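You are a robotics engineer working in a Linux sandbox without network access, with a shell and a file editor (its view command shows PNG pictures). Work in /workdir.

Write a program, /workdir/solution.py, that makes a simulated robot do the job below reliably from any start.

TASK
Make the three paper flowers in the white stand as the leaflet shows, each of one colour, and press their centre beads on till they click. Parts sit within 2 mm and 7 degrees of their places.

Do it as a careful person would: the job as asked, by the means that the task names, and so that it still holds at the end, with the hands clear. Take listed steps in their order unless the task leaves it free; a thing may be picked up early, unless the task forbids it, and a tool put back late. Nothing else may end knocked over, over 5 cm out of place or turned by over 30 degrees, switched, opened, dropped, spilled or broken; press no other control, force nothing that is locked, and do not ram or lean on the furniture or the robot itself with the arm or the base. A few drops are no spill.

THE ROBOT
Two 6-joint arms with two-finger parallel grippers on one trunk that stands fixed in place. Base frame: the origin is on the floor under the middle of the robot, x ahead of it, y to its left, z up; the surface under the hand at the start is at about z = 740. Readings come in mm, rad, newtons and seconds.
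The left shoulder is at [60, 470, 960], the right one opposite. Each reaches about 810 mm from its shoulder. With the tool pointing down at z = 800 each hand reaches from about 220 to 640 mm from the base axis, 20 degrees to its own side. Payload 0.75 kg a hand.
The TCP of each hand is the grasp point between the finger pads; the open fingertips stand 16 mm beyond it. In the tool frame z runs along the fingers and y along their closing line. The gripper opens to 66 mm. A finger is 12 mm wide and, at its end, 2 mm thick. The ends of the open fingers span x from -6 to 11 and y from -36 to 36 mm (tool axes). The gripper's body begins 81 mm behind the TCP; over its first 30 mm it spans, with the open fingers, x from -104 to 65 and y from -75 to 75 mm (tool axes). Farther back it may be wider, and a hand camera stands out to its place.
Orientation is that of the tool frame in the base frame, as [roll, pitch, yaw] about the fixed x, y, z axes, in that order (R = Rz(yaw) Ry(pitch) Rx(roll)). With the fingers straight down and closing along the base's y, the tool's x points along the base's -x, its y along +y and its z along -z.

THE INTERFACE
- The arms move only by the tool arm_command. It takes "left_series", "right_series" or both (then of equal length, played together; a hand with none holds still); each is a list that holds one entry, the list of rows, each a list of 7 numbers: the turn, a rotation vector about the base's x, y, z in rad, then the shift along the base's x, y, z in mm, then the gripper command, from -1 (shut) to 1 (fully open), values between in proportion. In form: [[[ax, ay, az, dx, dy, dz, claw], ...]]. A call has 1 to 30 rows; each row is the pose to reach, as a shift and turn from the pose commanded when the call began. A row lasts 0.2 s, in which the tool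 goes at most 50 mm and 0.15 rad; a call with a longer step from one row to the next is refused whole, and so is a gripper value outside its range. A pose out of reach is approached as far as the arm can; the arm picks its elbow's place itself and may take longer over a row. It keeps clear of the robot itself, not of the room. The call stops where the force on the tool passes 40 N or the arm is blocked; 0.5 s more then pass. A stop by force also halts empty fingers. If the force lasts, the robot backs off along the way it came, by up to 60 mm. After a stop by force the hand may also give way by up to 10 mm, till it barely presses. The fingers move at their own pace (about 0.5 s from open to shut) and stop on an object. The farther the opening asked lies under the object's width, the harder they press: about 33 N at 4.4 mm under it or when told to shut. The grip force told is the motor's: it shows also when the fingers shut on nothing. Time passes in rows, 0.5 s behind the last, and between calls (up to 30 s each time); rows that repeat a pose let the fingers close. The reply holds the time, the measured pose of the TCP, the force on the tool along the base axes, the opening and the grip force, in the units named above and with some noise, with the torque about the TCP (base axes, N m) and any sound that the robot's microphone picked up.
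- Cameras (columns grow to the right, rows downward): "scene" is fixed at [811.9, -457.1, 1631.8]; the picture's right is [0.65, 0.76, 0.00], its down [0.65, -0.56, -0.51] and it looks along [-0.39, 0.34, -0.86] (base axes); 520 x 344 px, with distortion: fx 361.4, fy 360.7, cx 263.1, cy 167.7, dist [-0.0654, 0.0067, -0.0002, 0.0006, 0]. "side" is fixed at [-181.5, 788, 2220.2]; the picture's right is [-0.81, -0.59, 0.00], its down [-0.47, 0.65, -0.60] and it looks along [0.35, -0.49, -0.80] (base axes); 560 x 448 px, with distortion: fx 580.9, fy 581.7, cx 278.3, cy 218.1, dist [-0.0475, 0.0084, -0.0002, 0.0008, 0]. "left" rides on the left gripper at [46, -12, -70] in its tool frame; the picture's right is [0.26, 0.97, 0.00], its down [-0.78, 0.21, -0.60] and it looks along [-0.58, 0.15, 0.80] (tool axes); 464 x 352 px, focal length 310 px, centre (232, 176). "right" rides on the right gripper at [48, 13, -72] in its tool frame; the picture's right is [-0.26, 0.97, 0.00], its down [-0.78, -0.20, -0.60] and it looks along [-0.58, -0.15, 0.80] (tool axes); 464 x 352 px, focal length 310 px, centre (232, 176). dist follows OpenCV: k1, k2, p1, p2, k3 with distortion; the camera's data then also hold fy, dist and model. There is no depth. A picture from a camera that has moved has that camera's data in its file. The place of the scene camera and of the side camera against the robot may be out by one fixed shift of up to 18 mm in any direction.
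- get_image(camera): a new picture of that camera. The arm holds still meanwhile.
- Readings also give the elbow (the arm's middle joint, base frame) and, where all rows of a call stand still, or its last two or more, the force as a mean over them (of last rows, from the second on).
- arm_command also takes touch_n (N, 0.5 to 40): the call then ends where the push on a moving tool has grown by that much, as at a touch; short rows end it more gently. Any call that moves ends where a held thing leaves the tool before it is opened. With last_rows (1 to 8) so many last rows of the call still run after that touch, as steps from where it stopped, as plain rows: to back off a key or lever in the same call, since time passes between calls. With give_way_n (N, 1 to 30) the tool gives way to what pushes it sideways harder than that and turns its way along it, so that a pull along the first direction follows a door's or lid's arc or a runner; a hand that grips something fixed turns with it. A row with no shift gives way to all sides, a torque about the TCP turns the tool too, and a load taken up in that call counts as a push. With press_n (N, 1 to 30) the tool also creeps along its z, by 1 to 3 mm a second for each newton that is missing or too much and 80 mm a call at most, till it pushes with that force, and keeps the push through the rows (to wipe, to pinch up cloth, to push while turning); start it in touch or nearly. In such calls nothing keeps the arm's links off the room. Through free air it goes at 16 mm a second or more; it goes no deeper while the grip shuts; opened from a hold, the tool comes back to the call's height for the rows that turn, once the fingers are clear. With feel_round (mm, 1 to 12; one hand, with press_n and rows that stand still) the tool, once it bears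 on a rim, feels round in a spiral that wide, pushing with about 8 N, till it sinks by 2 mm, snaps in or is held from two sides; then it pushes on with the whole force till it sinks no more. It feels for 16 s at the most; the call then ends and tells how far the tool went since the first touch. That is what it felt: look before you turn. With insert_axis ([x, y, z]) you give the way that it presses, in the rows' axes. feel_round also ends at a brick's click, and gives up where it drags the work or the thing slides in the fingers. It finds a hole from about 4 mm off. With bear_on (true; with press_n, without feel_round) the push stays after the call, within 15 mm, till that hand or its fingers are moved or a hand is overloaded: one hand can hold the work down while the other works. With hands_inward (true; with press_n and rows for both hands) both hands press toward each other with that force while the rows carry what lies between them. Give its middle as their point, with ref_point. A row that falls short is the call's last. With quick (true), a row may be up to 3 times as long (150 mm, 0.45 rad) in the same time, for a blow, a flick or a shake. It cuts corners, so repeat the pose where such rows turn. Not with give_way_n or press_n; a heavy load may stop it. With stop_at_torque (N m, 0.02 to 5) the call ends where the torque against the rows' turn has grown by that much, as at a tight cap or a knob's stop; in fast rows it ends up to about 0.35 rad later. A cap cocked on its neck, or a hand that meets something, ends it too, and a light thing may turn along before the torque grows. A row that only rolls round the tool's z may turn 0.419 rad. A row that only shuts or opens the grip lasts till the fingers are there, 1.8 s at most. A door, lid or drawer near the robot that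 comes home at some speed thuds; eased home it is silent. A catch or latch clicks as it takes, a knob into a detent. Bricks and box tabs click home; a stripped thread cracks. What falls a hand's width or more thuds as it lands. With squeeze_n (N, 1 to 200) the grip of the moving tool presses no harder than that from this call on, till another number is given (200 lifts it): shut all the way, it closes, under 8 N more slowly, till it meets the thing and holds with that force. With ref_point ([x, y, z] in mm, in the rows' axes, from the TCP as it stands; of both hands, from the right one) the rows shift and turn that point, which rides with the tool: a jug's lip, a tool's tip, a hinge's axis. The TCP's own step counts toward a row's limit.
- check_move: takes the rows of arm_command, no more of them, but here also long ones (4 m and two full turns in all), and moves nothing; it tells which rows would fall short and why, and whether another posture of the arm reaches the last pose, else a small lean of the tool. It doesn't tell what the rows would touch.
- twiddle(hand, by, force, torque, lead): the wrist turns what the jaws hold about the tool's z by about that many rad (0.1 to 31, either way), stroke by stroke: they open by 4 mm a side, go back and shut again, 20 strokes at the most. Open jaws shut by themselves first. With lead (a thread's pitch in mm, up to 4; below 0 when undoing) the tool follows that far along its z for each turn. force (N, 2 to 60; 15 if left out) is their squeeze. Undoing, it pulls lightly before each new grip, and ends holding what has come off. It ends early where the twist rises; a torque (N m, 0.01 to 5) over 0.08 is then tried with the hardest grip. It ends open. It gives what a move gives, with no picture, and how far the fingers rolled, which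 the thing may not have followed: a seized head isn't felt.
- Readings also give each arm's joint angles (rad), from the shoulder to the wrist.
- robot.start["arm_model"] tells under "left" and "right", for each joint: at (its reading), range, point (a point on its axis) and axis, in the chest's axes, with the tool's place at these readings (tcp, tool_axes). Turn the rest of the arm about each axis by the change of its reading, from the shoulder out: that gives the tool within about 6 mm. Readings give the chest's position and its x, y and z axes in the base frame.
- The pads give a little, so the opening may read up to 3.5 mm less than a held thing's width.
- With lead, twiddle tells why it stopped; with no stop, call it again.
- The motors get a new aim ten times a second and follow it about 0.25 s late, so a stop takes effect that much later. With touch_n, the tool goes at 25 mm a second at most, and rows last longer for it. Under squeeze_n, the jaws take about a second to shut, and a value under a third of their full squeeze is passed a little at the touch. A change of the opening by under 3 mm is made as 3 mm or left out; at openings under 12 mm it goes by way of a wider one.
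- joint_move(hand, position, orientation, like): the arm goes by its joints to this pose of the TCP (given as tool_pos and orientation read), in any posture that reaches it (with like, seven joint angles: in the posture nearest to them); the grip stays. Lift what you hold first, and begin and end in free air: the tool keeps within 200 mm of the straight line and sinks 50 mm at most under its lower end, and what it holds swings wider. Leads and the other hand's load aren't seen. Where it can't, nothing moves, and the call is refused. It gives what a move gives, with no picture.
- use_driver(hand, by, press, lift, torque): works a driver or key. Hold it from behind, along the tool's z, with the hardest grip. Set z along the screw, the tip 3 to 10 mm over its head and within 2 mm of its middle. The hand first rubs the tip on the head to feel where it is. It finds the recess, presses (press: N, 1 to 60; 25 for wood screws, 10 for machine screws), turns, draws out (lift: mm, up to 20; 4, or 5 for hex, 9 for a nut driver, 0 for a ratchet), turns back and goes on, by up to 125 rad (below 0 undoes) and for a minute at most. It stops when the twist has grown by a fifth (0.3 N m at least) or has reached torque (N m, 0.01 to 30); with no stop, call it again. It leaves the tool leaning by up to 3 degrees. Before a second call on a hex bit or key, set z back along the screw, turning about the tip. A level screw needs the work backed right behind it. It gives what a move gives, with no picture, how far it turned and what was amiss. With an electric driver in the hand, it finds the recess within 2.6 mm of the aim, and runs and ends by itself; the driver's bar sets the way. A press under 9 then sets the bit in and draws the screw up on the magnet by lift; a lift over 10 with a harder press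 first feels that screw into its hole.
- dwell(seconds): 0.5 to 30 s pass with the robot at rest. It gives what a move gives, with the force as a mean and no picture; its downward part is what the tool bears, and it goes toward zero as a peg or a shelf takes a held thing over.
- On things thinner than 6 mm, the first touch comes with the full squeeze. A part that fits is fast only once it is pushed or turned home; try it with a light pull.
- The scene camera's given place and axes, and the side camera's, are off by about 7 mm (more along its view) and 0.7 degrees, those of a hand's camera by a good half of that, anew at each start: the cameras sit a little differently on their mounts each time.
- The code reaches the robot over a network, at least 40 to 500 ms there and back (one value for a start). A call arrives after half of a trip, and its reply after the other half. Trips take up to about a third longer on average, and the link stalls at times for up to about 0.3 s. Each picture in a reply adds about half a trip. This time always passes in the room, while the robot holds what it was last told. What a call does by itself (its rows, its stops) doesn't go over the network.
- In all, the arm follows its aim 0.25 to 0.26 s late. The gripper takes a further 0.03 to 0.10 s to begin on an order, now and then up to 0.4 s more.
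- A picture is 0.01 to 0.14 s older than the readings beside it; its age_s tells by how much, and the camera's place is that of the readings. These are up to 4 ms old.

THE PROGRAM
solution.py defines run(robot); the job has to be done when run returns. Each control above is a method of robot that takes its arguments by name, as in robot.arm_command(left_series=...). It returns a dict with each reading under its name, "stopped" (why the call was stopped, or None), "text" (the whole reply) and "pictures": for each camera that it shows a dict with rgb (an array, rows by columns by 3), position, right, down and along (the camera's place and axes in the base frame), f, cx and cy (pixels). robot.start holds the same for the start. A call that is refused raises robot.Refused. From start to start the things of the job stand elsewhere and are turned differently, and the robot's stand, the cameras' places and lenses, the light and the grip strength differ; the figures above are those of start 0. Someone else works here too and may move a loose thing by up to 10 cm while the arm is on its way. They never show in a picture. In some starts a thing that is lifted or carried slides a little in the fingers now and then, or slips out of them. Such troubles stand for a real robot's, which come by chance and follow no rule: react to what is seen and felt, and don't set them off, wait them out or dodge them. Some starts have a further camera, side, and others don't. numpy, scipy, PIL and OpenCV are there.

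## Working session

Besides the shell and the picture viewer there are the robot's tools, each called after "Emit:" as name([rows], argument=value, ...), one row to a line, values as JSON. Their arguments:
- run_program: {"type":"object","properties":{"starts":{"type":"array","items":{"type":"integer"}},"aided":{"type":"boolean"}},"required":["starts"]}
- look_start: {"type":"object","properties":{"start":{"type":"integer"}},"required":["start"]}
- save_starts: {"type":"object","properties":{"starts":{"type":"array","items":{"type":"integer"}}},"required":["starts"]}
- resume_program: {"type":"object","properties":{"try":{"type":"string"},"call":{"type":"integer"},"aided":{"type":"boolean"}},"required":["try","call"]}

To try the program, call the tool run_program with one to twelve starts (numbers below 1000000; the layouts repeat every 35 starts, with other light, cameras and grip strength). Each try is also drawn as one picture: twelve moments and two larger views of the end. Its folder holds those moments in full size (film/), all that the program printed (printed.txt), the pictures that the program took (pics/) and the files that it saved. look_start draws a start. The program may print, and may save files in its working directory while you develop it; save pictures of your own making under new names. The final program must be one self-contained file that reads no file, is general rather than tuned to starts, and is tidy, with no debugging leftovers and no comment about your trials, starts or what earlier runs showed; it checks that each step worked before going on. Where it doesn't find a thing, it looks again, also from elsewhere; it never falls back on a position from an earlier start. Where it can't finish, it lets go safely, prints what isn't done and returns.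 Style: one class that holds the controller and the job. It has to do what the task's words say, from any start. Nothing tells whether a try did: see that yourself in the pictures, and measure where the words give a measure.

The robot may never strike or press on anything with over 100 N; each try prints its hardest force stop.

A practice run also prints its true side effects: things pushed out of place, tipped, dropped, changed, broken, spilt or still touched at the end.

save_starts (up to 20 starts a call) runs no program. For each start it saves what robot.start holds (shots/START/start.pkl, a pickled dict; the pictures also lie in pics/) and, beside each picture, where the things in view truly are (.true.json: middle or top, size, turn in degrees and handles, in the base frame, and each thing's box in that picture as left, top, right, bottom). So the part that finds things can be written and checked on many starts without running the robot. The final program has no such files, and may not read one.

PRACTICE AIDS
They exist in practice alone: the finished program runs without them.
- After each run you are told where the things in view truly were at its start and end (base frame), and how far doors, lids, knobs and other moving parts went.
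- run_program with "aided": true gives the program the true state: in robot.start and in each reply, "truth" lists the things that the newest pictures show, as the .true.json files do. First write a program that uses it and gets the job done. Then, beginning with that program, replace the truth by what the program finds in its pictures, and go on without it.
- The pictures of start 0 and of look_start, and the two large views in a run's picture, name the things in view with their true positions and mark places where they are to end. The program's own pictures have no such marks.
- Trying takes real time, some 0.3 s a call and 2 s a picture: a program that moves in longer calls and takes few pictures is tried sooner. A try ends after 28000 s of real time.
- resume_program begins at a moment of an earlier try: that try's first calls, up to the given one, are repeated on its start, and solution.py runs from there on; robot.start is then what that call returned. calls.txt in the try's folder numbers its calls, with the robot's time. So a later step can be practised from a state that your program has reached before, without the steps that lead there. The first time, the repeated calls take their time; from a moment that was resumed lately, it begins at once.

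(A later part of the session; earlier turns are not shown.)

```bash
cd /workdir && cat src/a_geometry.py src/b_shapes.py
```

```text
"""Assembles the three paper flowers in their stand.

Lengths are in mm and angles in rad; a pose is a 4 x 4 matrix in the base frame.
"""
from collections import Counter
from itertools import chain
from types import SimpleNamespace as Record

import cv2
import numpy as np
from scipy.optimize import least_squares, linear_sum_assignment
from scipy.spatial import ConvexHull
from scipy.spatial.transform import Rotation

# ---------------------------------------------------------------- the robot

SIDES = ("left", "right")
OTHER = {"left": "right", "right": "left"}
MIRROR = {"left": 1.0, "right": -1.0}
SHOULDER = {side: np.array([60.0, 470.0 * MIRROR[side], 960.0]) for side in SIDES}
LINKS = np.array([305.85, 300.0, 199.75])
ELBOW_KINK = np.arctan2(59.55, 300)
TOOL_AXES = np.array([[0.0, 0.0, 1.0], [0.0, 1.0, 0.0], [-1.0, 0.0, 0.0]])
UP = np.array([0.0, 0.0, 1.0])
OPEN = 66.0
TABLE_Z = 740.0
BOARD_Z = 748.0
# The joint angles that are used: short of the stops, of a straight elbow and of a straight wrist.
JOINT_LOW = np.array([-2.0, -2.4, 0.36, -2.0, 0.28, -2.98])
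JOINT_HIGH = np.array([2.0, -0.175, 2.6, 2.0, 2.12, 2.98])
# The upper front edge of the robot's own stand, which it won't bring a hand close to.
BODY_EDGE = np.array([173.0, 0.0, 834.0])
# How stiff the joints are, in N m a rad.
STIFFNESS = np.array([43.0, 265.0, 227.0, 10.0, 37.0, 10.0])


def rotation(axis, angle):
    """Rotation matrices about the x (0), y (1) or z (2) axis."""
    angle = np.asarray(angle, float)
    i, j = (axis + 1) % 3, (axis + 2) % 3
    matrix = np.zeros(angle.shape + (3, 3))
    matrix[..., axis, axis] = 1
    matrix[..., i, i] = matrix[..., j, j] = np.cos(angle)
    matrix[..., j, i] = np.sin(angle)
    matrix[..., i, j] = -np.sin(angle)
    return matrix


def turn(vector):
    return Rotation.from_rotvec(vector).as_matrix()


def turn_between(start, end):
    """The rotation vector that takes one pose's orientation to another's."""
    return Rotation.from_matrix(end[:3, :3] @ start[:3, :3].T).as_rotvec()


def frame(position=(0.0, 0.0, 0.0), axes=np.eye(3)):
    position, axes = np.asarray(position, float), np.asarray(axes, float)
    pose = np.zeros(np.broadcast_shapes(position.shape[:-1], axes.shape[:-2]) + (4, 4))
    pose[..., :3, :3], pose[..., :3, 3], pose[..., 3, 3] = axes, position, 1
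    return pose


def invert(pose):
    axes = np.swapaxes(pose[..., :3, :3], -1, -2)
    return frame(-(axes @ pose[..., :3, 3:])[..., 0], axes)


def apply(pose, points):
    points = np.asarray(points, float)
    if points.ndim == 1:
        return pose[..., :3, :3] @ points + pose[..., :3, 3]
    return points @ np.swapaxes(pose[..., :3, :3], -1, -2) + pose[..., None, :3, 3]


def shifted(pose, shift):
    return frame(pose[..., :3, 3] + shift, pose[..., :3, :3])


def length(vectors):
    return np.linalg.norm(vectors, axis=-1)


def unit(vectors):
    return vectors / length(vectors)[..., None]


def wrap(angle, period=2 * np.pi):
    return (angle + period / 2) % period - period / 2


def in_rows(start, poses):
    """The poses, with more between those that lie too far apart for one row."""
    rows = [start]
    for pose in poses:
        last = rows[-1]
        way, swing = pose[:3, 3] - last[:3, 3], turn_between(last, pose)
        shares = np.linspace(0, 1, int(max(length(way) / 49, length(swing) / 0.149)) + 2)[1:]
        rows += [frame(last[:3, 3] + share * way, turn(share * swing) @ last[:3, :3]) for share in shares]
    return rows[1:]


def heading(vector):
    return np.arctan2(vector[..., 1], vector[..., 0])


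def leaning(azimuth, tilt):
    """Tool axes with the fingers tilted toward the azimuth and the camera on their upper side."""
    return rotation(2, azimuth) @ rotation(1, -np.asarray(tilt)) @ np.diag([1.0, -1.0, -1.0])


def forward(side, joints, links=LINKS):
    """The tool's pose for waist, shoulder, elbow, forearm roll, wrist pitch and tool roll."""
    q = np.moveaxis(np.asarray(joints, float), -1, 0)
    waist = rotation(2, q[0])
    upper, fore = waist @ rotation(1, q[1]), waist @ rotation(1, q[1] + q[2])
    axes = fore @ rotation(0, q[3]) @ rotation(1, q[4]) @ rotation(0, q[5]) @ TOOL_AXES
    reach = links[0] * upper[..., 0] + links[1] * fore[..., 0] + links[2] * axes[..., 2]
    return frame(SHOULDER[side] + reach, axes)


def inverse(side, pose, links=LINKS):
    """Joint angles for a pose; one that is out of reach gives a straight elbow."""
    wrist = pose[..., :3, 3] - links[2] * pose[..., :3, 2] - SHOULDER[side]
    cosine = (length(wrist) ** 2 - links[0] ** 2 - links[1] ** 2) / (2 * links[0] * links[1])
    bend = np.arccos(np.clip(cosine, -1, 1))
    rise = (np.arctan2(wrist[..., 2], length(wrist[..., :2]))
            + np.arctan2(links[1] * np.sin(bend), links[0] + links[1] * np.cos(bend)))
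    fore = rotation(2, heading(wrist)) @ rotation(1, bend - rise)
    m = np.swapaxes(fore, -1, -2) @ pose[..., :3, :3] @ TOOL_AXES.T
    return np.stack([heading(wrist), -rise, bend, np.arctan2(m[..., 1, 0], -m[..., 2, 0]),
                     np.arccos(np.clip(m[..., 0, 0], -1, 1)), np.arctan2(m[..., 0, 1], m[..., 0, 2])], -1)


def joint_readings(side, q):
    """The robot's own seven joint readings for the six angles used here."""
    sign = -MIRROR[side]
    return [float(a) for a in (sign * q[0], q[1] + np.pi / 2 - ELBOW_KINK, 0, q[2] + ELBOW_KINK,
                               sign * q[3], q[4], sign * q[5])]


def jacobian(side, joints):
    """How the tool's place (3) and orientation (3) change with each joint."""
    here, nudged = forward(side, joints), forward(side, joints + 1e-5 * np.eye(6))
    turns = Rotation.from_matrix(nudged[:, :3, :3] @ here[:3, :3].T).as_rotvec()
    return np.c_[nudged[:, :3, 3] - here[:3, 3], turns].T / 1e-5


def give_under(side, joints, point, force):
    """By how much the joints fall behind their commands when a point of the tool exerts a force."""
    lever = jacobian(side, joints)
    lever = lever[:3] + np.cross(lever[3:].T, forward(side, joints)[:3, :3] @ point).T
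    return force @ lever / 1000 / STIFFNESS


def read_joints(reply, side):
    """The six joint angles, with their coarse steps filled in from the tool's finer position."""
    a, sign = reply[side + "_joint angles"], -MIRROR[side]
    joints = np.array([sign * a[0], a[1] - np.pi / 2 + ELBOW_KINK, a[3] - ELBOW_KINK, sign * a[4], a[5], sign * a[6]])
    gap = reply[side + "_tool_pos"] - forward(side, joints)[:3, 3]
    return joints + np.linalg.pinv(jacobian(side, joints)[:3], 1e-3) @ gap


def strain(joints, slack=0.0):
    """Grows as a posture nears the end of what the arm does well; infinite beyond it and the slack."""
    spare = np.minimum(joints - JOINT_LOW, JOINT_HIGH - joints) + slack
    cost = np.exp(-np.maximum(spare, 0) / [0.1, 0.04, 0.15, 0.5, 0.15, 0.05]).sum(-1)
    return np.where(spare.min(-1) > 0, cost, np.inf)


def within_reach(side, pose, reach=585.0):
    """The pose, drawn back toward the shoulder till the wrist is within a reach of it."""
    wrist = pose[:3, 3] - LINKS[2] * pose[:3, 2] - SHOULDER[side]
    excess = length(wrist[:2]) - np.sqrt(reach ** 2 - wrist[2] ** 2)
    return shifted(pose, -max(excess, 0) * unit(wrist * [1, 1, 0]))


def joint_loads(side, joints):
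    """By how much the arm's weight makes each joint lead its command, and how much friction can add or take."""
    fore = LINKS[1] * np.cos(joints[1] + joints[2])
    wrist = fore + LINKS[0] * np.cos(joints[1])
    sag = [0, 0.0366 * wrist, 0.0247 * fore, 0, 0, 0] - jacobian(side, joints)[2] * [0, 0.0052, 0.0106, 0.032, 0.0233, 0]
    return sag / 1000, np.array([4.5, 2.7 + 0.0208 * wrist, 8.2, 2.0, 2.1, 4.8]) / 1000


def after_friction(joints, commands, band, seconds):
    """Where joints with dry friction come to rest under new commands: the mean and the variance.

    A joint sticks, and only creeps, while its lead over the command is within the band.
    """
    middle, half = band.mean(0), (band[1] - band[0]) / 2
    pull = joints - commands - middle
    slips = 0.5 + 0.5 * np.tanh((np.abs(pull) - 1.2 * half) / (0.05 * half + 0.0014))
    stuck, slid = pull * np.exp(-seconds / 20), np.sign(pull) * half * np.exp(-max(seconds - 1.2, 0) / 20)
    scatter = np.array([1.1, 1.5, 2.2, 1.0, 1.2, 1.5]) / 1000
    return (commands + middle + stuck + slips * (slid - stuck),
            slips * scatter ** 2 + slips * (1 - slips) * (slid - stuck) ** 2)

# ---------------------------------------------------------------- the parts

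# Each colour's hue (degrees) and least strength in the plane of log(red / green) and log(blue / green).
TINTS = {"purple": (66, 0.17), "pink": (24, 0.16), "yellow": (-78, 0.31), "green": (-125, 0.25),
         "wood": (-48, 0.2), "brown": (-39, 0.22)}
COLOURS = ("pink", "yellow", "purple")
SIXTH = np.pi / 3
STAND_Z = 787.0
CARD_Z = 756.0
BOARD_HALF = (140.0, 125.0)
STAND_HALF = (105.0, 34.0)
PEGS = (((-88, 0, 88), (-82, 0, 82)), ((-44, 26, 96), (0,)))
PITCH = 70.0
RECESS = 3.0
STEM = 126.0
SHOULDER_Z = 100.0
BLOCK = 22.0


def ring(radius, height, x=0.0, count=24):
    angles = np.arange(count) * 2 * np.pi / count
    return np.stack([x + radius * np.cos(angles), radius * np.sin(angles), np.full(count, float(height))], 1)


def rings(*profile):
    return np.concatenate([ring(radius, height) for radius, height in profile])


def box_corners(xs, ys, zs):
    return np.array([(x, y, z) for x in xs for y in ys for z in zs], float)


def balls(points, radius):
    return np.c_[points, np.full(len(points), float(radius))]


def make_shape(solids, sheets=(), holes=(), **facts):
    """A silhouette model: convex solids, thin sheets (polygons) and holes (pairs of rings).

    Its balls (x, y, z, radius), given among the facts, stand for it as an obstacle.
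    """
    pieces = [*solids, *sheets, *(rim for hole in holes for rim in hole)]
    points = np.concatenate(pieces)
    low, high = points.min(0), points.max(0)
    return Record(points=points, hull=points[ConvexHull(points).vertices], cuts=np.cumsum([len(piece) for piece in pieces])[:-1],
                  solids=len(solids), sheets=len(sheets), centre=(low + high) / 2, size=float((high - low).max()), **facts)


def petal_shape(radii, half_angles, heights, hub):
    """Six petals, the first along x, round a hub with a hole."""
    sheets = []
    for k in range(6):
        angles = k * SIXTH + np.outer(half_angles, np.linspace(-1, 1, 5))
        grid = np.stack([radii[:, None] * np.cos(angles), radii[:, None] * np.sin(angles),
                         np.broadcast_to(heights[:, None], angles.shape)], -1)
        sheets += [np.concatenate([inner, outer[::-1]]) for inner, outer in zip(grid, grid[1:])]
    body = np.r_[balls(ring(radii[-1] - 2, heights[-1] - 2, count=30), 2),
                 balls(ring(radii[4] - 2, heights[4] - 1, count=18), 2), balls(ring(4, 3, count=3), 3)]
    return make_shape([rings((7, 0), (7, hub))], sheets, [(ring(2.95, 0), ring(2.95, hub))],
                      radius=radii[-1], height=max(heights[-1], hub), hub=hub, profile=(radii, heights), balls=body)


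def cup_shape(radius, height, foot, curve, slit, corner, bluntness, bulge):
    t = np.array([0, .2, .4, .58, .7, .8, .88, .94, .98, 1])
    radii = 6.5 + (radius - 6.5) * (t + bulge * t * (1 - t))
    gap = np.interp(t, [0, corner], [slit, slit / 4])
    rounding = np.sqrt(np.clip(1 - np.clip((t - corner) / (1 - corner), 0, 1) ** bluntness, 0, 1))
    return petal_shape(radii, (SIXTH / 2 - gap / 2 / radii) * rounding, foot + (height - foot) * t ** curve, 5.0)


def collar_shape():
    t = np.array([0, .15, .3, .5, .65, .78, .87, .94, .98, 1])
    along = 6.5 + 20.5 * t
    across = 6.62 * np.clip(np.sin(np.pi * (0.07 + 0.93 * t)), 0, 1) ** 0.47
    return petal_shape(np.hypot(along, across), np.arctan2(across, along), 6 + 1.8 * t ** 2, 7.8)


def bead_shape(radius=7.5, waist=11.0, height=18.5):
    dome = [(radius * np.cos(a), waist + (height - waist) * np.sin(a)) for a in np.linspace(0, 1.45, 7)]
    return make_shape([rings((radius - 0.2, 0), (radius, 0.4), *dome)], radius=radius, height=height,
                      balls=balls(box_corners([0], [0], [6.5, 11.5]), 8))


def stem_shape():
    """The green stalk; its wooden pin counts as an obstacle only."""
    solids = [rings((3.1, 0), (3.5, 0.5), (3.5, 92)), rings((3.5, 92), (7, SHOULDER_Z - 0.5), (7, SHOULDER_Z))]
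    body = np.r_[balls(box_corners([0], [0], np.arange(3, STEM, 6)), 3.7), [[0, 0, SHOULDER_Z - 3, 7]]]
    return make_shape(solids, radius=3.5, height=STEM, balls=body)


def card_shape():
    holes = [(ring(5.5, 0, x), ring(5.5, 3, x)) for x in (-PITCH, 0, PITCH)]
    return make_shape([box_corners((-98, 98), (-27, 27), (0, 3))], holes=holes, radius=27.0, height=3.0,
                      balls=balls(box_corners(np.linspace(-95, 95, 25), np.linspace(-24, 24, 5), [0]), 3.5))


def stand_shape():
    """The stand, with its origin in the middle of its top."""
    xs, ys, zs = np.linspace(-101, 101, 26), np.linspace(-30, 30, 9), (-4, -16, -28, -40)
    body = np.r_[box_corners(xs, ys[[0, -1]], zs), box_corners(xs[[0, -1]], ys[1:-1], zs), box_corners(xs[1:-1:2], ys[2:-2:2], [-4])]
    return make_shape([box_corners((-105, 105), (-34, 34), (-1, 0))], balls=balls(body, 4.5))


SHAPES = {
    "stand": stand_shape(),
    "card": card_shape(),
    "stem": stem_shape(),
    "bead": bead_shape(),
    "collar": collar_shape(),
    "large": cup_shape(28.0, 13, 2.08, 2.04, 2.0, 0.48, 4.07, 0.60),
    "middle": cup_shape(21.5, 13, 1.77, 2.01, 1.1, 0.51, 3.47, 0.55),
    "small": cup_shape(15.5, 12, 2.45, 2.34, 1.0, 0.58, 3.51, 0.47),
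}
CUPS = ("large", "middle", "small")


def as_balls(kind, pose):
    body = SHAPES[kind].balls
    return np.c_[apply(pose, body[:, :3]), body[:, 3]]


def finger_shape(opening, roots=True):
    """Both fingers in the tool frame: a wedge each, and the block that it grows from."""
    pieces = [np.r_[box_corners((-1.4, 8.7), (0, 0.2), (16,)), box_corners((-18.9, 18.7), (4.5, 22.1), (-34,))]]
    if roots:
        pieces.append(np.r_[box_corners((-15, 20), (7, 37), (-32,)), box_corners((-15, 29), (7, 37), (-52,))])
    return make_shape([(piece + [0, opening / 2, 0]) * [1, sign, 1] for piece in pieces for sign in (1, -1)])


# The hand behind the fingers, as boxes (x from, x to, half width, z from, z to): slides, camera, bracket, wrist.
HAND_BOXES = ((-32, 32, 75, -115, -78), (20, 68, 36, -115, -60), (-106, -20, 26, -142, -88), (-45, 45, 50, -245, -111))


def hand_gap(points, opening):
    """At least how far points, given in the tool frame, lie from the hand."""
    x, y, z = points[..., 0], np.abs(points[..., 1]), points[..., 2]
    back, out = 16 - z, y - opening / 2
    gap = np.max([-back, back - 52, 0.98 * (x - 8.7 - 0.2 * back), 0.94 * (-1.4 - 0.35 * back - x),
                  -out, 0.92 * (out - 2 - 0.41 * back)], 0)
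    for x0, x1, half, z0, z1 in ((-19, 29, opening / 2 + 37, -80, -32), *HAND_BOXES):
        beyond = np.maximum([np.maximum(x0 - x, x - x1), y - half, np.maximum(z0 - z, z - z1)], 0)
        gap = np.minimum(gap, np.sqrt((beyond ** 2).sum(0)))
    return gap


def hand_corners(opening):
    boxes = ((-19, 29, opening / 2 + 37, -80, -32), *HAND_BOXES)
    return np.concatenate([box_corners((x0, x1), (-half, half), (z0, z1)) for x0, x1, half, z0, z1 in boxes])


def body_gap(side, poses, opening):
    """How far the hand keeps from the robot's own stand and from the arm's base, at poses as they are read."""
    corners, angles = apply(poses, np.r_[finger_ends(opening), hand_corners(opening)]), np.linspace(0, np.pi / 2, 7)
    beyond = (corners - BODY_EDGE) @ np.array([np.cos(angles), 0 * angles, np.sin(angles)])
    edge = beyond.reshape(len(poses), -1, 8, len(angles)).min(2).max(2) - [14, 14, 2, 8, -3, 8, -8]
    offsets = corners - SHOULDER[side] + 60 * UP
    offsets[..., 2] = np.maximum(offsets[..., 2], 0)
    return np.minimum(edge.min(1), length(offsets).min(1) - 95)


def arm_balls(side, joints):
    """A hand and its forearm as obstacles."""
    tool = forward(side, joints)
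    hand = np.array([(0, 0, 0, 38), (0, 0, -50, 70), (0, 0, -100, 85), (-70, 0, -115, 50), (0, 0, -165, 65)])
    elbow = SHOULDER[side] + rotation(2, joints[0]) @ rotation(1, joints[1])[:, 0] * LINKS[0]
    return np.r_[np.c_[apply(tool, hand[:, :3]), hand[:, 3]], balls(np.linspace(apply(tool, -LINKS[2] * UP), elbow, 6), 60)]


def finger_ends(opening):
    """Corners of the two fingertips and of the fingers a little way up."""
    corners = np.r_[box_corners((-1.4, 8.7), (0, 2), (16,)), box_corners((-4.9, 10.7), (0, 6), (6,))] + [0, opening / 2, 0]
    return np.r_[corners, corners * [1, -1, 1]]


def pinch_point(tilt, depth):
    """The middle of the fingers' faces at a height above their lowest corner, in the frame of the tilted tool."""
    outline = np.array([[-18.9, 0, -34], [-1.4, 0, 16], [8.7, 0, 16], [18.7, 0, -34], [-18.9, 0, -34]])
    heights = outline @ leaning(0, tilt)[2]
    heights -= heights.min() + depth
    return np.mean([a + (b - a) * ha / (ha - hb)
                    for a, b, ha, hb in zip(outline, outline[1:], heights, heights[1:]) if ha * hb < 0], 0)


def pinches(places, spins, tilts, depths, lie=np.eye(4)):
    """Tool poses in the frame of a part that lies a certain way, each with a cost.

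    Places (x and z), spins and tilts (degrees), and depths (of the fingertips under the place) map to costs.
    """
    return [(invert(lie) @ frame([x, 0, z], leaning(np.radians(spin), np.radians(tilt)))
             @ frame(-pinch_point(np.radians(tilt), depth)), places[x, z] + spins[spin] + tilts[tilt] + depths[depth])
            for x, z in places for spin in spins for tilt in tilts for depth in depths]


def petal_pinches(height, spins, depths):
    """Grasps across a cup or collar: the usual ones, and some with the very fingertips for a part that leans."""
    tilts = {30: 0, 23: 0.15, 34: 0.1, 38: 0.25, 15: 0.6, 43: 0.6, 50: 1.2, 5: 1.5, 60: 2.5, -10: 3}
    return pinches({(0, height): 0}, spins, tilts, depths) + [
        (frame(height * UP, leaning(np.radians(spin), np.radians(tilt))) @ frame([-3.6, 0, -11.5]), spins[spin] + 2 + abs(tilt - 40) / 30)
        for spin in spins for tilt in (-40, -25, 45, 55, 65, 75, 85, 95)]


def grasp_table(width, gape, squeeze, turns, upright, lying=()):
    """The ways to hold a part, which looks the same so many times in a full turn."""
    poses, costs = map(np.array, zip(*upright, *lying))
    return Record(width=width, gape=gape, squeeze=squeeze, poses=poses, costs=costs,
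                  lying=np.arange(len(costs)) >= len(upright),
                  symmetry=frame(axes=rotation(2, np.arange(turns) * 2 * np.pi / turns)))


ON_SIDE = frame(axes=rotation(1, np.pi / 2))
SIDE_TILTS = {-50: 0.3, -42: 0.1, -33: 0, -22: 0, 0: 0, 20: 0, 32: 0, 42: 0.1, 50: 0.4}
GRASPS = {
    "card": grasp_table(54, OPEN, 6, 2, pinches(
        {(x, 1.5): (x / 40) ** 2 for x in (0, 25, -25, 50, -50, 75, -75)}, {0: 0},
        {20: 0, 10: 0.1, 30: 0.1, 0: 0.4, 38: 0.5, 45: 1.2, -15: 1, -30: 1.5, -42: 2}, {3.5: 0, 0.8: 4})),
    "stem": grasp_table(7, 36, 8, 24, pinches({(0, 79): 0}, {0: 0}, {55: 0, 48: 0.3, 62: 0.4}, {5: 0}),
                        pinches({(78, 0): 0}, {0: 0, 180: 0}, SIDE_TILTS, {4.3: 0}, ON_SIDE)),
    "bead": grasp_table(15, 30, 15, 24,
                        pinches({(0, 11): 0}, {0: 0}, {30: 0, 22: 0.2, 38: 0.2, 12: 0.7, 45: 0.8, 53: 2.0}, {4: 0}),
                        pinches({(8, 0): 0, (10, 0): 0.4}, {0: 0, 180: 0}, SIDE_TILTS, {4.5: 0}, ON_SIDE)),
    "collar": grasp_table(54, OPEN, 5, 6, petal_pinches(7.3, {30: 0}, {4.5: 0, 3: 1})),
    **{kind: grasp_table(2 * SHAPES[kind].radius, min(2 * SHAPES[kind].radius + 14, OPEN), 5, 6,
                         petal_pinches(SHAPES[kind].height - 1, {30: 0, 0: 0.3, 15: 1, 45: 1}, {7: 0, 4: 0.7}))
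       for kind in CUPS},
}
# Grasps for a part that is on its pin, where the cup under it leaves the fingers little room.
TWISTS = {kind: grasp_table(GRASPS[kind].width, GRASPS[kind].width + gap, GRASPS[kind].squeeze, 24 if kind == "bead" else 6,
                            pinches({(0, height): 0}, {30: 0}, {30: 0, 20: 0.2, 38: 0.2, 5: 0.6, 46: 0.6}, {depth: 0}))
          for kind, gap, height, depth in (("collar", 12, 7.3, 4.5), ("large", 10, 12, 6), ("middle", 5, 12, 3.5),
                                           ("small", 5, 11, 3.5), ("bead", 4.5, 11, 4))}

# The parts of a flower in the leaflet's order: height over the stem's foot, turn from the stand's row,
# and how far over that height the part is let go.
STACK = {"stem": (0.0, 0.0, 0.0), "collar": (100.0, SIXTH / 2, 3.0), "large": (107.8, 0.0, 4.0),
         "middle": (110.8, SIXTH / 2, 7.0), "small": (113.8, 0.0, 7.5), "bead": (116.8, 0.0, 0.0)}
# Each flower's colour, its place along the stand's row, which runs to the robot's left, and its hole's depth.
FLOWERS = (("pink", PITCH, 39.0), ("purple", -PITCH, 39.0), ("yellow", 0.0, 21.0))
ROUND = ("stem", "bead")
NAMES = {"card": "card", "stem": "stem", "collar": "collar", "bead": "bead", **{kind: kind + " cup" for kind in CUPS}}
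# How deep a stem is led into its hole, how far over the table a part is let go, and the cost of one more grasp.
ENTRY = 14.0
DROP = 1.5
RELAY = 5.0
TRIES_PER_GRASP = 3
# The mishaps that a step may have.
PATIENCE = 12
# By how much petals may be turned, and a flower's head be off its place, before that is put right.
ASKEW = 0.07
ASLANT = 3.0
# The force with which a fingertip bears on the card, in N.
NUDGE = 2.0
# The share of a part's outline that may disagree with a close picture.
FAIR_MISS = {"card": 0.15, "stem": 0.3, "bead": 0.25, "collar": 0.18, **dict.fromkeys(CUPS, 0.15)}


def side_axes(kind, direction):
    """The axes of a stem or bead that lies on its side, with its top toward a direction."""
    return rotation(2, direction) @ rotation(1, np.pi / 2 - 0.035 * (kind == "stem"))


def leans_at(kind, rest):
    """The leans from which a part falls into a rest."""
    return np.radians([0] if rest[2, 2] < 0.5 or kind in ("card", "stem") else [0, -12, 12, -23, 23] + [-38, 38] * (kind != "bead"))
```

```bash
cd /workdir && cat src/c1_vision.py src/d_head.py src/e_calib.py
```

```text
# ---------------------------------------------------------------- seeing

def blur(image, sigma):
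    return cv2.GaussianBlur(np.asarray(image, np.float32), (0, 0), sigma)


def grow(mask, pixels):
    """Widens a mask by so many pixels, or narrows it if that is below zero."""
    disc = cv2.getStructuringElement(cv2.MORPH_ELLIPSE, (2 * abs(pixels) + 1,) * 2)
    return (cv2.dilate if pixels > 0 else cv2.erode)(mask.astype(np.uint8), disc) > 0


def white_of(pictures):
    """The colour of the brightest neutral things in some pictures, where they aren't overexposed."""
    pixels = np.concatenate([cv2.blur(rgb.astype(np.float32), (5, 5))[~grow(rgb.max(2) > 250, 3)] for rgb in pictures])
    floor = pixels.min(1)
    return np.median(pixels[floor >= np.percentile(floor, 95)], 0)


def colour_mask(shot, colour):
    """Pixels of one hue, whatever their brightness."""
    if colour not in shot.masks:
        smooth = blur(shot.image, 0.8) + 0.015
        red, blue = np.log(smooth[..., 0] / smooth[..., 1]), np.log(smooth[..., 2] / smooth[..., 1])
        hue, least = np.radians(TINTS[colour][0]), TINTS[colour][1]
        strength = red * np.cos(hue) + blue * np.sin(hue)
        stray = np.abs(blue * np.cos(hue) - red * np.sin(hue))
        shot.masks[colour] = ((strength > least) & (stray < 0.04 + 0.24 * strength)
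                              & (smooth.max(2) > 0.08) & shot.clear)
    return shot.masks[colour]


def blobs(mask, least):
    """The mask's connected patches, each as an array of (column, row)."""
    count, labels = cv2.connectedComponents(grow(grow(mask, 1), -1).astype(np.uint8))
    sizes = np.bincount(labels.ravel(), minlength=count)
    return [np.argwhere(labels == k)[:, ::-1].astype(float) for k in range(1, count) if sizes[k] >= least]


def project(shot, points):
    local = apply(invert(shot.pose), points)
    return local[..., :2] / np.maximum(local[..., 2:], 5.0) * shot.focal + shot.centre


def rays(shot, pixels):
    flat = (np.asarray(pixels, float) - shot.centre) / shot.focal
    return np.concatenate([flat, np.ones_like(flat[..., :1])], -1) @ shot.pose[:3, :3].T


def on_level(shot, pixels, height):
    """Where the pixels' rays meet a level plane."""
    eye, ways = shot.pose[:3, 3], rays(shot, pixels)
    return eye + ways * ((height - eye[2]) / np.minimum(ways[..., 2], -0.05))[..., None]


def scale_at(shot, point):
    """Pixels a millimetre at a point."""
    return shot.focal / max(apply(invert(shot.pose), point)[2], 5.0)


def window(shot, points, margin):
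    """The part of the picture round some points, as left, top, right, bottom."""
    pixels, size = project(shot, points), shot.image.shape[1::-1]
    low = np.clip(pixels.min(0) - margin, 0, size).astype(int)
    return (*low, *np.clip(pixels.max(0) + margin + 1, 0, size).astype(int))


def crop(image, box):
    return image[box[1]:box[3], box[0]:box[2]]


def render(shot, shape, pose, box, sigma=1.0):
    """How much of each pixel in the box the shape covers."""
    size, fine = (box[2] - box[0], box[3] - box[1]), 3
    pixels = ((project(shot, apply(pose, shape.points)) - box[:2] + 0.5) * fine - 0.5) * 16
    pieces = np.split(np.round(pixels).astype(np.int32), shape.cuts)
    canvas = np.zeros((size[1] * fine, size[0] * fine), np.uint8)
    for piece in pieces[:shape.solids]:
        cv2.fillConvexPoly(canvas, cv2.convexHull(piece), 255, 8, 4)
    for piece in pieces[shape.solids:shape.solids + shape.sheets]:
        cv2.fillPoly(canvas, [piece], 255, 8, 4)
    rims = pieces[shape.solids + shape.sheets:]
    for pair in zip(rims[::2], rims[1::2]):
        area, common = cv2.intersectConvexConvex(*(cv2.convexHull(rim.astype(np.float32)) for rim in pair))
        if area > 0:
            cv2.fillConvexPoly(canvas, np.round(common).astype(np.int32), 0, 8, 4)
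    return blur(cv2.resize(canvas, size, interpolation=cv2.INTER_AREA), sigma) / 255


def unmix(image, model, clear):
    """Each pixel's share of the thing's colour against the colour beside it, and how sure that is."""
    def local_colour(where):
        weight = (where & clear).astype(np.float32)
        return blur(image * weight[..., None], 2.5) / (blur(weight, 2.5)[..., None] + 1e-6), blur(weight, 2.5) > 0.01

    (inner, has_inner), (outer, has_outer) = local_colour(model > 0.88), local_colour(model < 0.06)
    ii, io, oo = (inner * inner).sum(2), (inner * outer).sum(2), (outer * outer).sum(2)
    pi, po = (image * inner).sum(2), (image * outer).sum(2)
    slack = 2e-3 * ii * oo / (ii + oo + 1e-6) + 1e-5
    ii, io, oo, pi, po = ii + slack, io + slack, oo + slack, pi + slack, po + slack
    own, other = np.maximum(pi * oo - po * io, 0), np.maximum(po * ii - pi * io, 0)
    contrast = (ii * oo - io * io) / np.maximum(ii, oo)
    return own / (own + other + 1e-12), contrast / (contrast + 0.03 ** 2) * (has_inner & has_outer & clear)


def fit(shape, colours, pose, shots, trust=(30.0, 30.0, 0.6, 1.0), stages=(3.0, 1.5, 0, 0)):
    """Moves a shape till its outline matches the pictures.

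    A stage above zero matches the colour masks blurred by so many pixels, a zero the fine edges.
    Trust is the expected error of the given pose: place and height (mm), tilt and spin (rad).
    Returns the pose and the share of the outline's area that still disagrees.
    """
    first, miss = pose, 9.0
    stiffness = np.diag(1 / np.repeat(trust, (2, 1, 2, 1)) ** 2)

    def moved(start, step):
        axes = start[:3, :3] @ turn(step[3:])
        return frame(apply(start, shape.centre) + step[:3] - axes @ shape.centre, axes)

    for stage in stages:
        sigma, views = max(stage, 1.0), []
        for shot in shots:
            box = window(shot, apply(pose, shape.points), 6 + 3 * stage)
            if min(box[2] - box[0], box[3] - box[1]) < 10:
                continue
            clear = crop(shot.clear, box)
            mask = crop(np.any([colour_mask(shot, colour) for colour in colours], 0), box)
            if stage:
                seen, weight = blur(mask, sigma) / (blur(clear, sigma) + 1e-6), clear.astype(np.float32)
            else:
                seen, weight = unmix(crop(shot.image, box), render(shot, shape, pose, box), clear)
            views.append((shot, box, seen, weight, mask))
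        if not views:
            return pose, 9.0
        pixel = sigma / scale_at(views[0][0], apply(pose, shape.centre))
        probes = np.diag([0.6 * pixel] * 3 + [2.5 * pixel / shape.size] * 3)
        for _ in range(4 if stage else 2):
            gone = np.r_[apply(pose, shape.centre) - apply(first, shape.centre),
                         first[:3, :3].T @ turn_between(first, pose)]
            normal, pull = stiffness.copy(), -stiffness @ gone
            for shot, box, seen, weight, _ in views:
                error = seen - render(shot, shape, pose, box, sigma)
                slopes = np.array([(render(shot, shape, moved(pose, probe), box, sigma)
                                    - render(shot, shape, moved(pose, -probe), box, sigma)).ravel() / (2 * probe.sum())
                                   for probe in probes])
                weighted = slopes * (4 * sigma * weight / (1 + (error / 0.4) ** 2)).ravel()
                normal += weighted @ slopes.T
                pull += weighted @ error.ravel()
            step = np.linalg.solve(normal, pull)
            step /= max(1.0, length(step[3:]) / 0.3)
            pose = moved(pose, step)
            if (np.abs(step) < 0.3 * probes.diagonal()).all():
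                break
    wrong = total = 0.0
    for shot, box, _, _, mask in views:
        model, clear = render(shot, shape, pose, box), crop(shot.clear, box)
        near = grow(model > 0.5, 4) & clear
        wrong += np.clip(np.abs(blur(mask, 1.0) - model) * 2 - 0.5, 0, 1)[near].sum()
        total += model[clear].sum()
    return pose, wrong / total if total > 20 else 9.0


def refit(kind, colour, pose, shots, reach=3.0):
    """Fits a part near its known pose; it keeps its height and tilt unless the pictures clearly tell otherwise."""
    shape, spin = SHAPES[kind], 1e-4 if kind in ROUND else 0.2
    free, free_miss = fit(shape, [colour], pose, shots, (reach, 3, 0.15, spin), (reach + 1, 2, 0, 0))
    start = frame([*apply(free, shape.centre)[:2], apply(pose, shape.centre)[2]], pose[:3, :3]) @ frame(-shape.centre)
    start = start @ frame(axes=rotation(2, (pose[:3, :3].T @ turn_between(pose, free))[2]))
    kept, kept_miss = fit(shape, [colour], start, shots, (2, 1e-3, 1e-4, spin), (1.5, 0, 0))
    changed = abs((apply(free, shape.centre) - apply(kept, shape.centre))[2]) > 2.5 or free[:3, 2] @ pose[:3, 2] < 0.996
    return (free, free_miss) if changed and free_miss < kept_miss - 0.01 else (kept, kept_miss)


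def petal_guesses(shot, colour):
    """Flat-lying cups or collars that could explain the patches of one colour."""
    guesses = []
    for pixels in blobs(colour_mask(shot, colour), 60):
        spots = on_level(shot, pixels, BOARD_Z + 6)
        middle = spots.mean(0)
        offsets = (spots - middle)[:, :2]
        radii = length(offsets)
        reach = np.percentile(radii, 97) * 1.03
        if not 10 < reach < 38:
            continue
        outer = radii > 0.75 * reach
        spin = np.angle((radii[outer] ** 4 * np.exp(6j * heading(offsets[outer]))).sum()) / 6
        kinds = ["collar"] if colour == "green" else sorted(CUPS, key=lambda k: abs(np.log(SHAPES[k].radius / reach)))
        guesses.append((kinds[0], frame(middle - 6 * UP, rotation(2, spin))))
    return guesses


def sample(image, pixels, outside=0):
    """The image's values at the pixels."""
    columns, rows = np.moveaxis(np.round(np.clip(pixels, -9, 9999)).astype(int), -1, 0)
    inside = (columns >= 0) & (columns < image.shape[1]) & (rows >= 0) & (rows < image.shape[0])
    values = image[np.where(inside, rows, 0), np.where(inside, columns, 0)]
    values[~inside] = outside
    return values


def shown(shot, shape, pose):
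    """The share of a shape that is in the picture and not behind a finger."""
    return sample(shot.clear, project(shot, apply(pose, shape.points))).mean()


def without(shot, *bodies):
    """The same picture with the convex hulls of some sets of points left out."""
    hidden = np.zeros(shot.clear.shape, np.uint8)
    for points in bodies:
        if apply(invert(shot.pose), points)[:, 2].max() > 5:
            cv2.fillConvexPoly(hidden, cv2.convexHull(np.round(project(shot, points)).astype(np.int32)), 1)
    clear = shot.clear & (hidden == 0)
    return Record(**{**vars(shot), "clear": clear, "masks": {name: mask & clear for name, mask in shot.masks.items()}})

# ---------------------------------------------------------------- the job

# How far joint offsets, link lengths, base place, base tilt, camera place and camera turn may be off.
ARM_ERRORS = np.array([.015, .015, .015, .06, .04, .06, 3, 3, 4, 4, 4, .006, .006, .5, .5, .5, .004, .004, .004])
FINGERTIPS = np.array([3.6, 0.0, 16.0])
# Where each hand looks at the whole table from: x, y, z, the lean's azimuth off the radial one, its tilt (degrees).
OVERVIEW = {
    "left": ((480, 385, 1105, 15, 35), (405, 200, 1020, 20, 40), (490, 260, 980, 30, 50), (335, -80, 975, 35, 50),
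             (290, 105, 1000, 110, 50), (330, 330, 960, 175, 15), (300, 425, 1075, 160, 15),
             (465, 385, 1030, -170, 20), (480, 315, 1020, -160, 20), (445, 155, 990, -140, 15)),
    "right": ((470, -415, 1065, -20, 30), (550, -410, 1035, -15, 45), (545, -235, 1010, -25, 50),
              (385, -85, 980, -20, 50), (310, 110, 1035, -50, 50), (440, -115, 1080, -75, 30),
              (530, -300, 990, -110, 35), (370, -50, 985, -145, 5), (480, -240, 985, 200, 5), (300, -205, 1050, 150, 20)),
}
# The tool's tilts (degrees), with their costs, at which its camera looks down on a thing, or at it from the side.
DOWNWARD = {28: 0, 20: 0.05, 36: 0.05, 44: 0.25, 52: 0.5, 60: 0.9, 5: 0.5}
SIDEWAYS = {-23: 0, -13: 0.3, -31: 0.3, 76: 0, 67: 0.3}


class Florist:
    """Controls both arms and does the job. A step that goes wrong raises RuntimeError and is tried again."""

    def __init__(self, robot):
        self.robot = robot
        self.arms = {}
        for side in SIDES:
            picture = robot.start["pictures"][side]
            axes = Rotation.from_matrix(np.transpose([picture[name] for name in ("right", "down", "along")]))
            tool = forward(side, read_joints(robot.start, side))
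            self.arms[side] = Record(mount=invert(tool) @ frame(picture["position"], axes.as_matrix()),
                                     white=white_of([picture["rgb"]]), aim=tool, grip=1.0, bias=np.zeros(6),
                                     roughness=np.ones(6), synced=False, parked=False, held=None, shot=None)
            self.set_errors(side, np.zeros(len(ARM_ERRORS)), [])
        self.take_readings(robot.start)
        self.overview = []
        self.rounds = 0
        self.troubled = False
        self.boards, self.blocks, self.easel, self.plain = [], [], None, None
        self.fixtures = np.zeros((0, 4))
        self.stand = Record(kind="stand", pose=None, sure=False)
        self.flowers = [Record(colour=colour, x=x, depth=depth, lean=np.zeros(3)) for colour, x, depth in FLOWERS]
        stock = [("card", "green"), *[("stem", "green")] * 3, *[("collar", "green")] * 3,
                 *((kind, colour) for colour in COLOURS for kind in CUPS), *[("bead", "brown")] * 3]
        self.parts = [Record(kind=kind, colour=colour, pose=None, last=None, sure=False, placed=None, clicked=False)
                      for kind, colour in stock]
        leaflet = [("card", None), *((kind, flower) for kind in STACK for flower in self.flowers)]
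        self.steps = [Record(kind=kind, flower=flower, patience=PATIENCE) for kind, flower in leaflet]

    # ------------------------------------------------------------ calibration

    def arm_parts(self, side, errors=None):
        """An arm's true base, joint offsets, link lengths and camera mount."""
        arm = self.arms[side]
        e = (arm.errors if errors is None else errors) * ARM_ERRORS
        base = frame(SHOULDER[side] + e[8:11], turn([e[11], e[12], 0])) @ frame(-SHOULDER[side])
        mount = frame(FINGERTIPS + e[13:16], turn(e[16:19])) @ frame(-FINGERTIPS) @ arm.mount
        return Record(base=base, offsets=e[:6], links=LINKS + [e[6], e[7], 0], mount=mount)

    def tool_pose(self, side, joints=None, model=None):
        """Where the tool truly is at these joint readings."""
        model = model or self.arms[side].model
        joints = self.arms[side].joints if joints is None else joints
        return model.base @ forward(side, joints + model.offsets, model.links)

    def joints_for(self, side, pose):
        """The joint readings at which the tool truly has this pose."""
        model = self.arms[side].model
        return inverse(side, invert(model.base) @ pose, model.links) - model.offsets

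    def set_errors(self, side, errors, shots):
        arm = self.arms[side]
        arm.errors = errors
        arm.model = self.arm_parts(side)
        for shot in shots:
            if shot.side == side:
                shot.tool = self.tool_pose(side, shot.joints)
                shot.pose = shot.tool @ arm.model.mount

    def find_fingers(self, side, shots):
        """Places the camera on the hand by the outline of the open fingers, which stay dark in all pictures."""
        arm = self.arms[side]
        dark = np.max([shot.image for shot in shots], 0).max(2) < 0.48
        filled = np.zeros(dark.shape, np.uint8)
        for pixels in blobs(grow(grow(dark, -3), 3), 3000):
            cv2.fillConvexPoly(filled, cv2.convexHull(pixels.astype(np.int32)), 1)
        view = Record(**vars(shots[0]))
        view.pose, view.clear = arm.mount, np.zeros(dark.shape, bool)
        view.clear[:270, 25:-25] = True
        view.masks = {"finger": grow(filled, -3) | (dark & grow(filled, 3))}
        pose, miss = fit(finger_shape(OPEN, roots=False), ["finger"], frame(), [view], (8, 8, 5e-4, 5e-4), (10, 4, 1.5, 1))
        if miss > 0.05:
            return False
        arm.mount = invert(pose) @ arm.mount
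        self.set_errors(side, arm.errors, shots)
        for shot in shots:
            shot.clear, shot.masks = self.past_fingers(shot), {}
        return True

    def past_fingers(self, shot):
        """The pixels that the fingers leave free."""
        height, width = shot.image.shape[:2]
        return ~grow(render(shot, finger_shape(shot.opening), shot.tool, (0, 0, width, height)) > 0.3, 2)

    @staticmethod
    def landmarks_in(shots):
        """Cups and collars that are wholly in view, as points in the cameras' frames."""
        marks = []
        for shot in shots:
            for colour in (*COLOURS, "green"):
                for kind, guess in petal_guesses(shot, colour):
                    shape = SHAPES[kind]
                    if shown(shot, shape, guess) < 0.85:
                        continue
                    pose, miss = fit(shape, [colour], guess, [shot], stages=(2.5, 0, 0))
                    if miss < 0.06 and shown(shot, shape, pose) > 0.93:
                        marks.append(Record(shot=shot, colour=colour, lift=shape.centre[2], level=pose[2, 2] > 0.985,
                                            local=apply(invert(shot.pose) @ pose, shape.centre)))
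        return marks

    def guess_wrist(self, side, marks):
        """The wrist offsets at which the pictures agree best on where the landmarks lie."""
        steps = np.arange(-3.5, 3.6, 0.45)
        tries = np.zeros((len(steps) ** 3, 6))
        tries[:, 3:] = box_corners(steps, steps, steps)
        joints = np.array([mark.shot.joints for mark in marks]) + (tries * ARM_ERRORS[:6])[:, None]
        cameras = forward(side, joints) @ self.arms[side].mount
        ways = (cameras[..., :3, :3] @ np.array([mark.local for mark in marks])[..., None])[..., 0]
        spots = cameras[..., :2, 3] + ways[..., :2] * (BOARD_Z + 4 - cameras[..., 2:3, 3]) / ways[..., 2:]
        score = -0.05 * (tries ** 2).sum(1)
        for i, a in enumerate(marks):
            for j, b in enumerate(marks[:i]):
                if a.colour == b.colour and a.shot is not b.shot:
                    score += np.exp(-(length(spots[:, i] - spots[:, j]) / 12) ** 2)
        return np.r_[tries[np.argmax(score)], np.zeros(len(ARM_ERRORS) - 6)]

    def adjust(self, marks, gate, use_range):
        """Fits both arms' errors and the landmarks' places to all sightings; returns each arm's good sightings."""
        groups = []
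        for mark in marks:
            spot = on_level(mark.shot, project(mark.shot, apply(mark.shot.pose, mark.local)), BOARD_Z + 4)
            near = [g for g in groups if g.colour == mark.colour and length(np.mean(g.spots, 0) - spot) < gate]
            if not near:
                near = [Record(colour=mark.colour, spots=[], marks=[])]
                groups += near
            near[0].spots.append(spot)
            near[0].marks.append(mark)
        groups = [g for g in groups if len(g.marks) > 1]
        if not groups:
            return {side: 0 for side in SIDES}
        seen = {side: [(k, mark) for k, g in enumerate(groups) for mark in g.marks if mark.shot.side == side]
                for side in SIDES}
        lifts = np.array([np.median([mark.lift for mark in g.marks]) for g in groups])
        level = np.array([np.mean([mark.level for mark in g.marks]) > 0.6 for g in groups])
        floors, doubt, count = np.full(len(groups), BOARD_Z - 2), np.full(len(groups), 5.0), len(ARM_ERRORS)

        def misfits(x, side):
            if not seen[side]:
                return np.zeros((0, 3))
            model = self.arm_parts(side, x[SIDES.index(side) * count:][:count])
            cameras = self.tool_pose(side, np.array([mark.shot.joints for _, mark in seen[side]]), model) @ model.mount
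            places = x[2 * count:].reshape(-1, 3)[[k for k, _ in seen[side]]]
            due, got = apply(invert(cameras), places[:, None])[:, 0], np.array([mark.local for _, mark in seen[side]])
            return np.c_[(due[:, :2] / due[:, 2:] - got[:, :2] / got[:, 2:]) / 1e-3,
                         (due[:, 2] / got[:, 2] - 1) / 0.02 * use_range]

        def residuals(x, softness):
            errors = np.concatenate([misfits(x, side) for side in SIDES])
            squared = (errors ** 2).sum(1, keepdims=True) / softness ** 2 + 1e-9
            return np.r_[(errors * np.sqrt(np.log1p(squared) / squared)).ravel(), x[:2 * count],
                         (x[2 * count + 2::3] - lifts - floors) / doubt]

        x = np.r_[self.arms["left"].errors, self.arms["right"].errors, np.ravel([np.mean(g.spots, 0) for g in groups])]
        for softness in (30, 8, 3):
            x = least_squares(residuals, x, args=(softness,), method="lm", ftol=1e-4).x
        if use_range:
            feet, tries = x[2 * count + 2::3] - lifts, np.linspace(-6, 6, 49)[:, None]
            nearest = np.where(feet + tries > (TABLE_Z + BOARD_Z) / 2, BOARD_Z, TABLE_Z)
            closeness = np.exp(-((feet + tries - nearest) / 1.2) ** 2) * level
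            best = np.argmax(closeness.sum(1) - 0.01 * tries[:, 0] ** 2)
            floors, doubt = nearest[best], np.where(closeness[best] > 0.2, 0.7, 8.0)
            x = least_squares(residuals, x, args=(3,), method="lm", ftol=1e-4).x
        for k, side in enumerate(SIDES):
            self.set_errors(side, x[k * count:][:count], self.overview)
        return {side: int((length(misfits(x, side)) < 4).sum()) for side in SIDES}

    def calibrate(self):
        """Learns from the overview how far each arm and camera truly is from its readings."""
        marks = self.landmarks_in(self.overview)
        for side in SIDES:
            own = [mark for mark in marks if mark.shot.side == side]
            if len(own) < 6:
                return False
            self.set_errors(side, self.guess_wrist(side, own), self.overview)
        self.adjust(marks, 25, False)
        return min(self.adjust(self.landmarks_in(self.overview), 10, True).values()) >= 9
```

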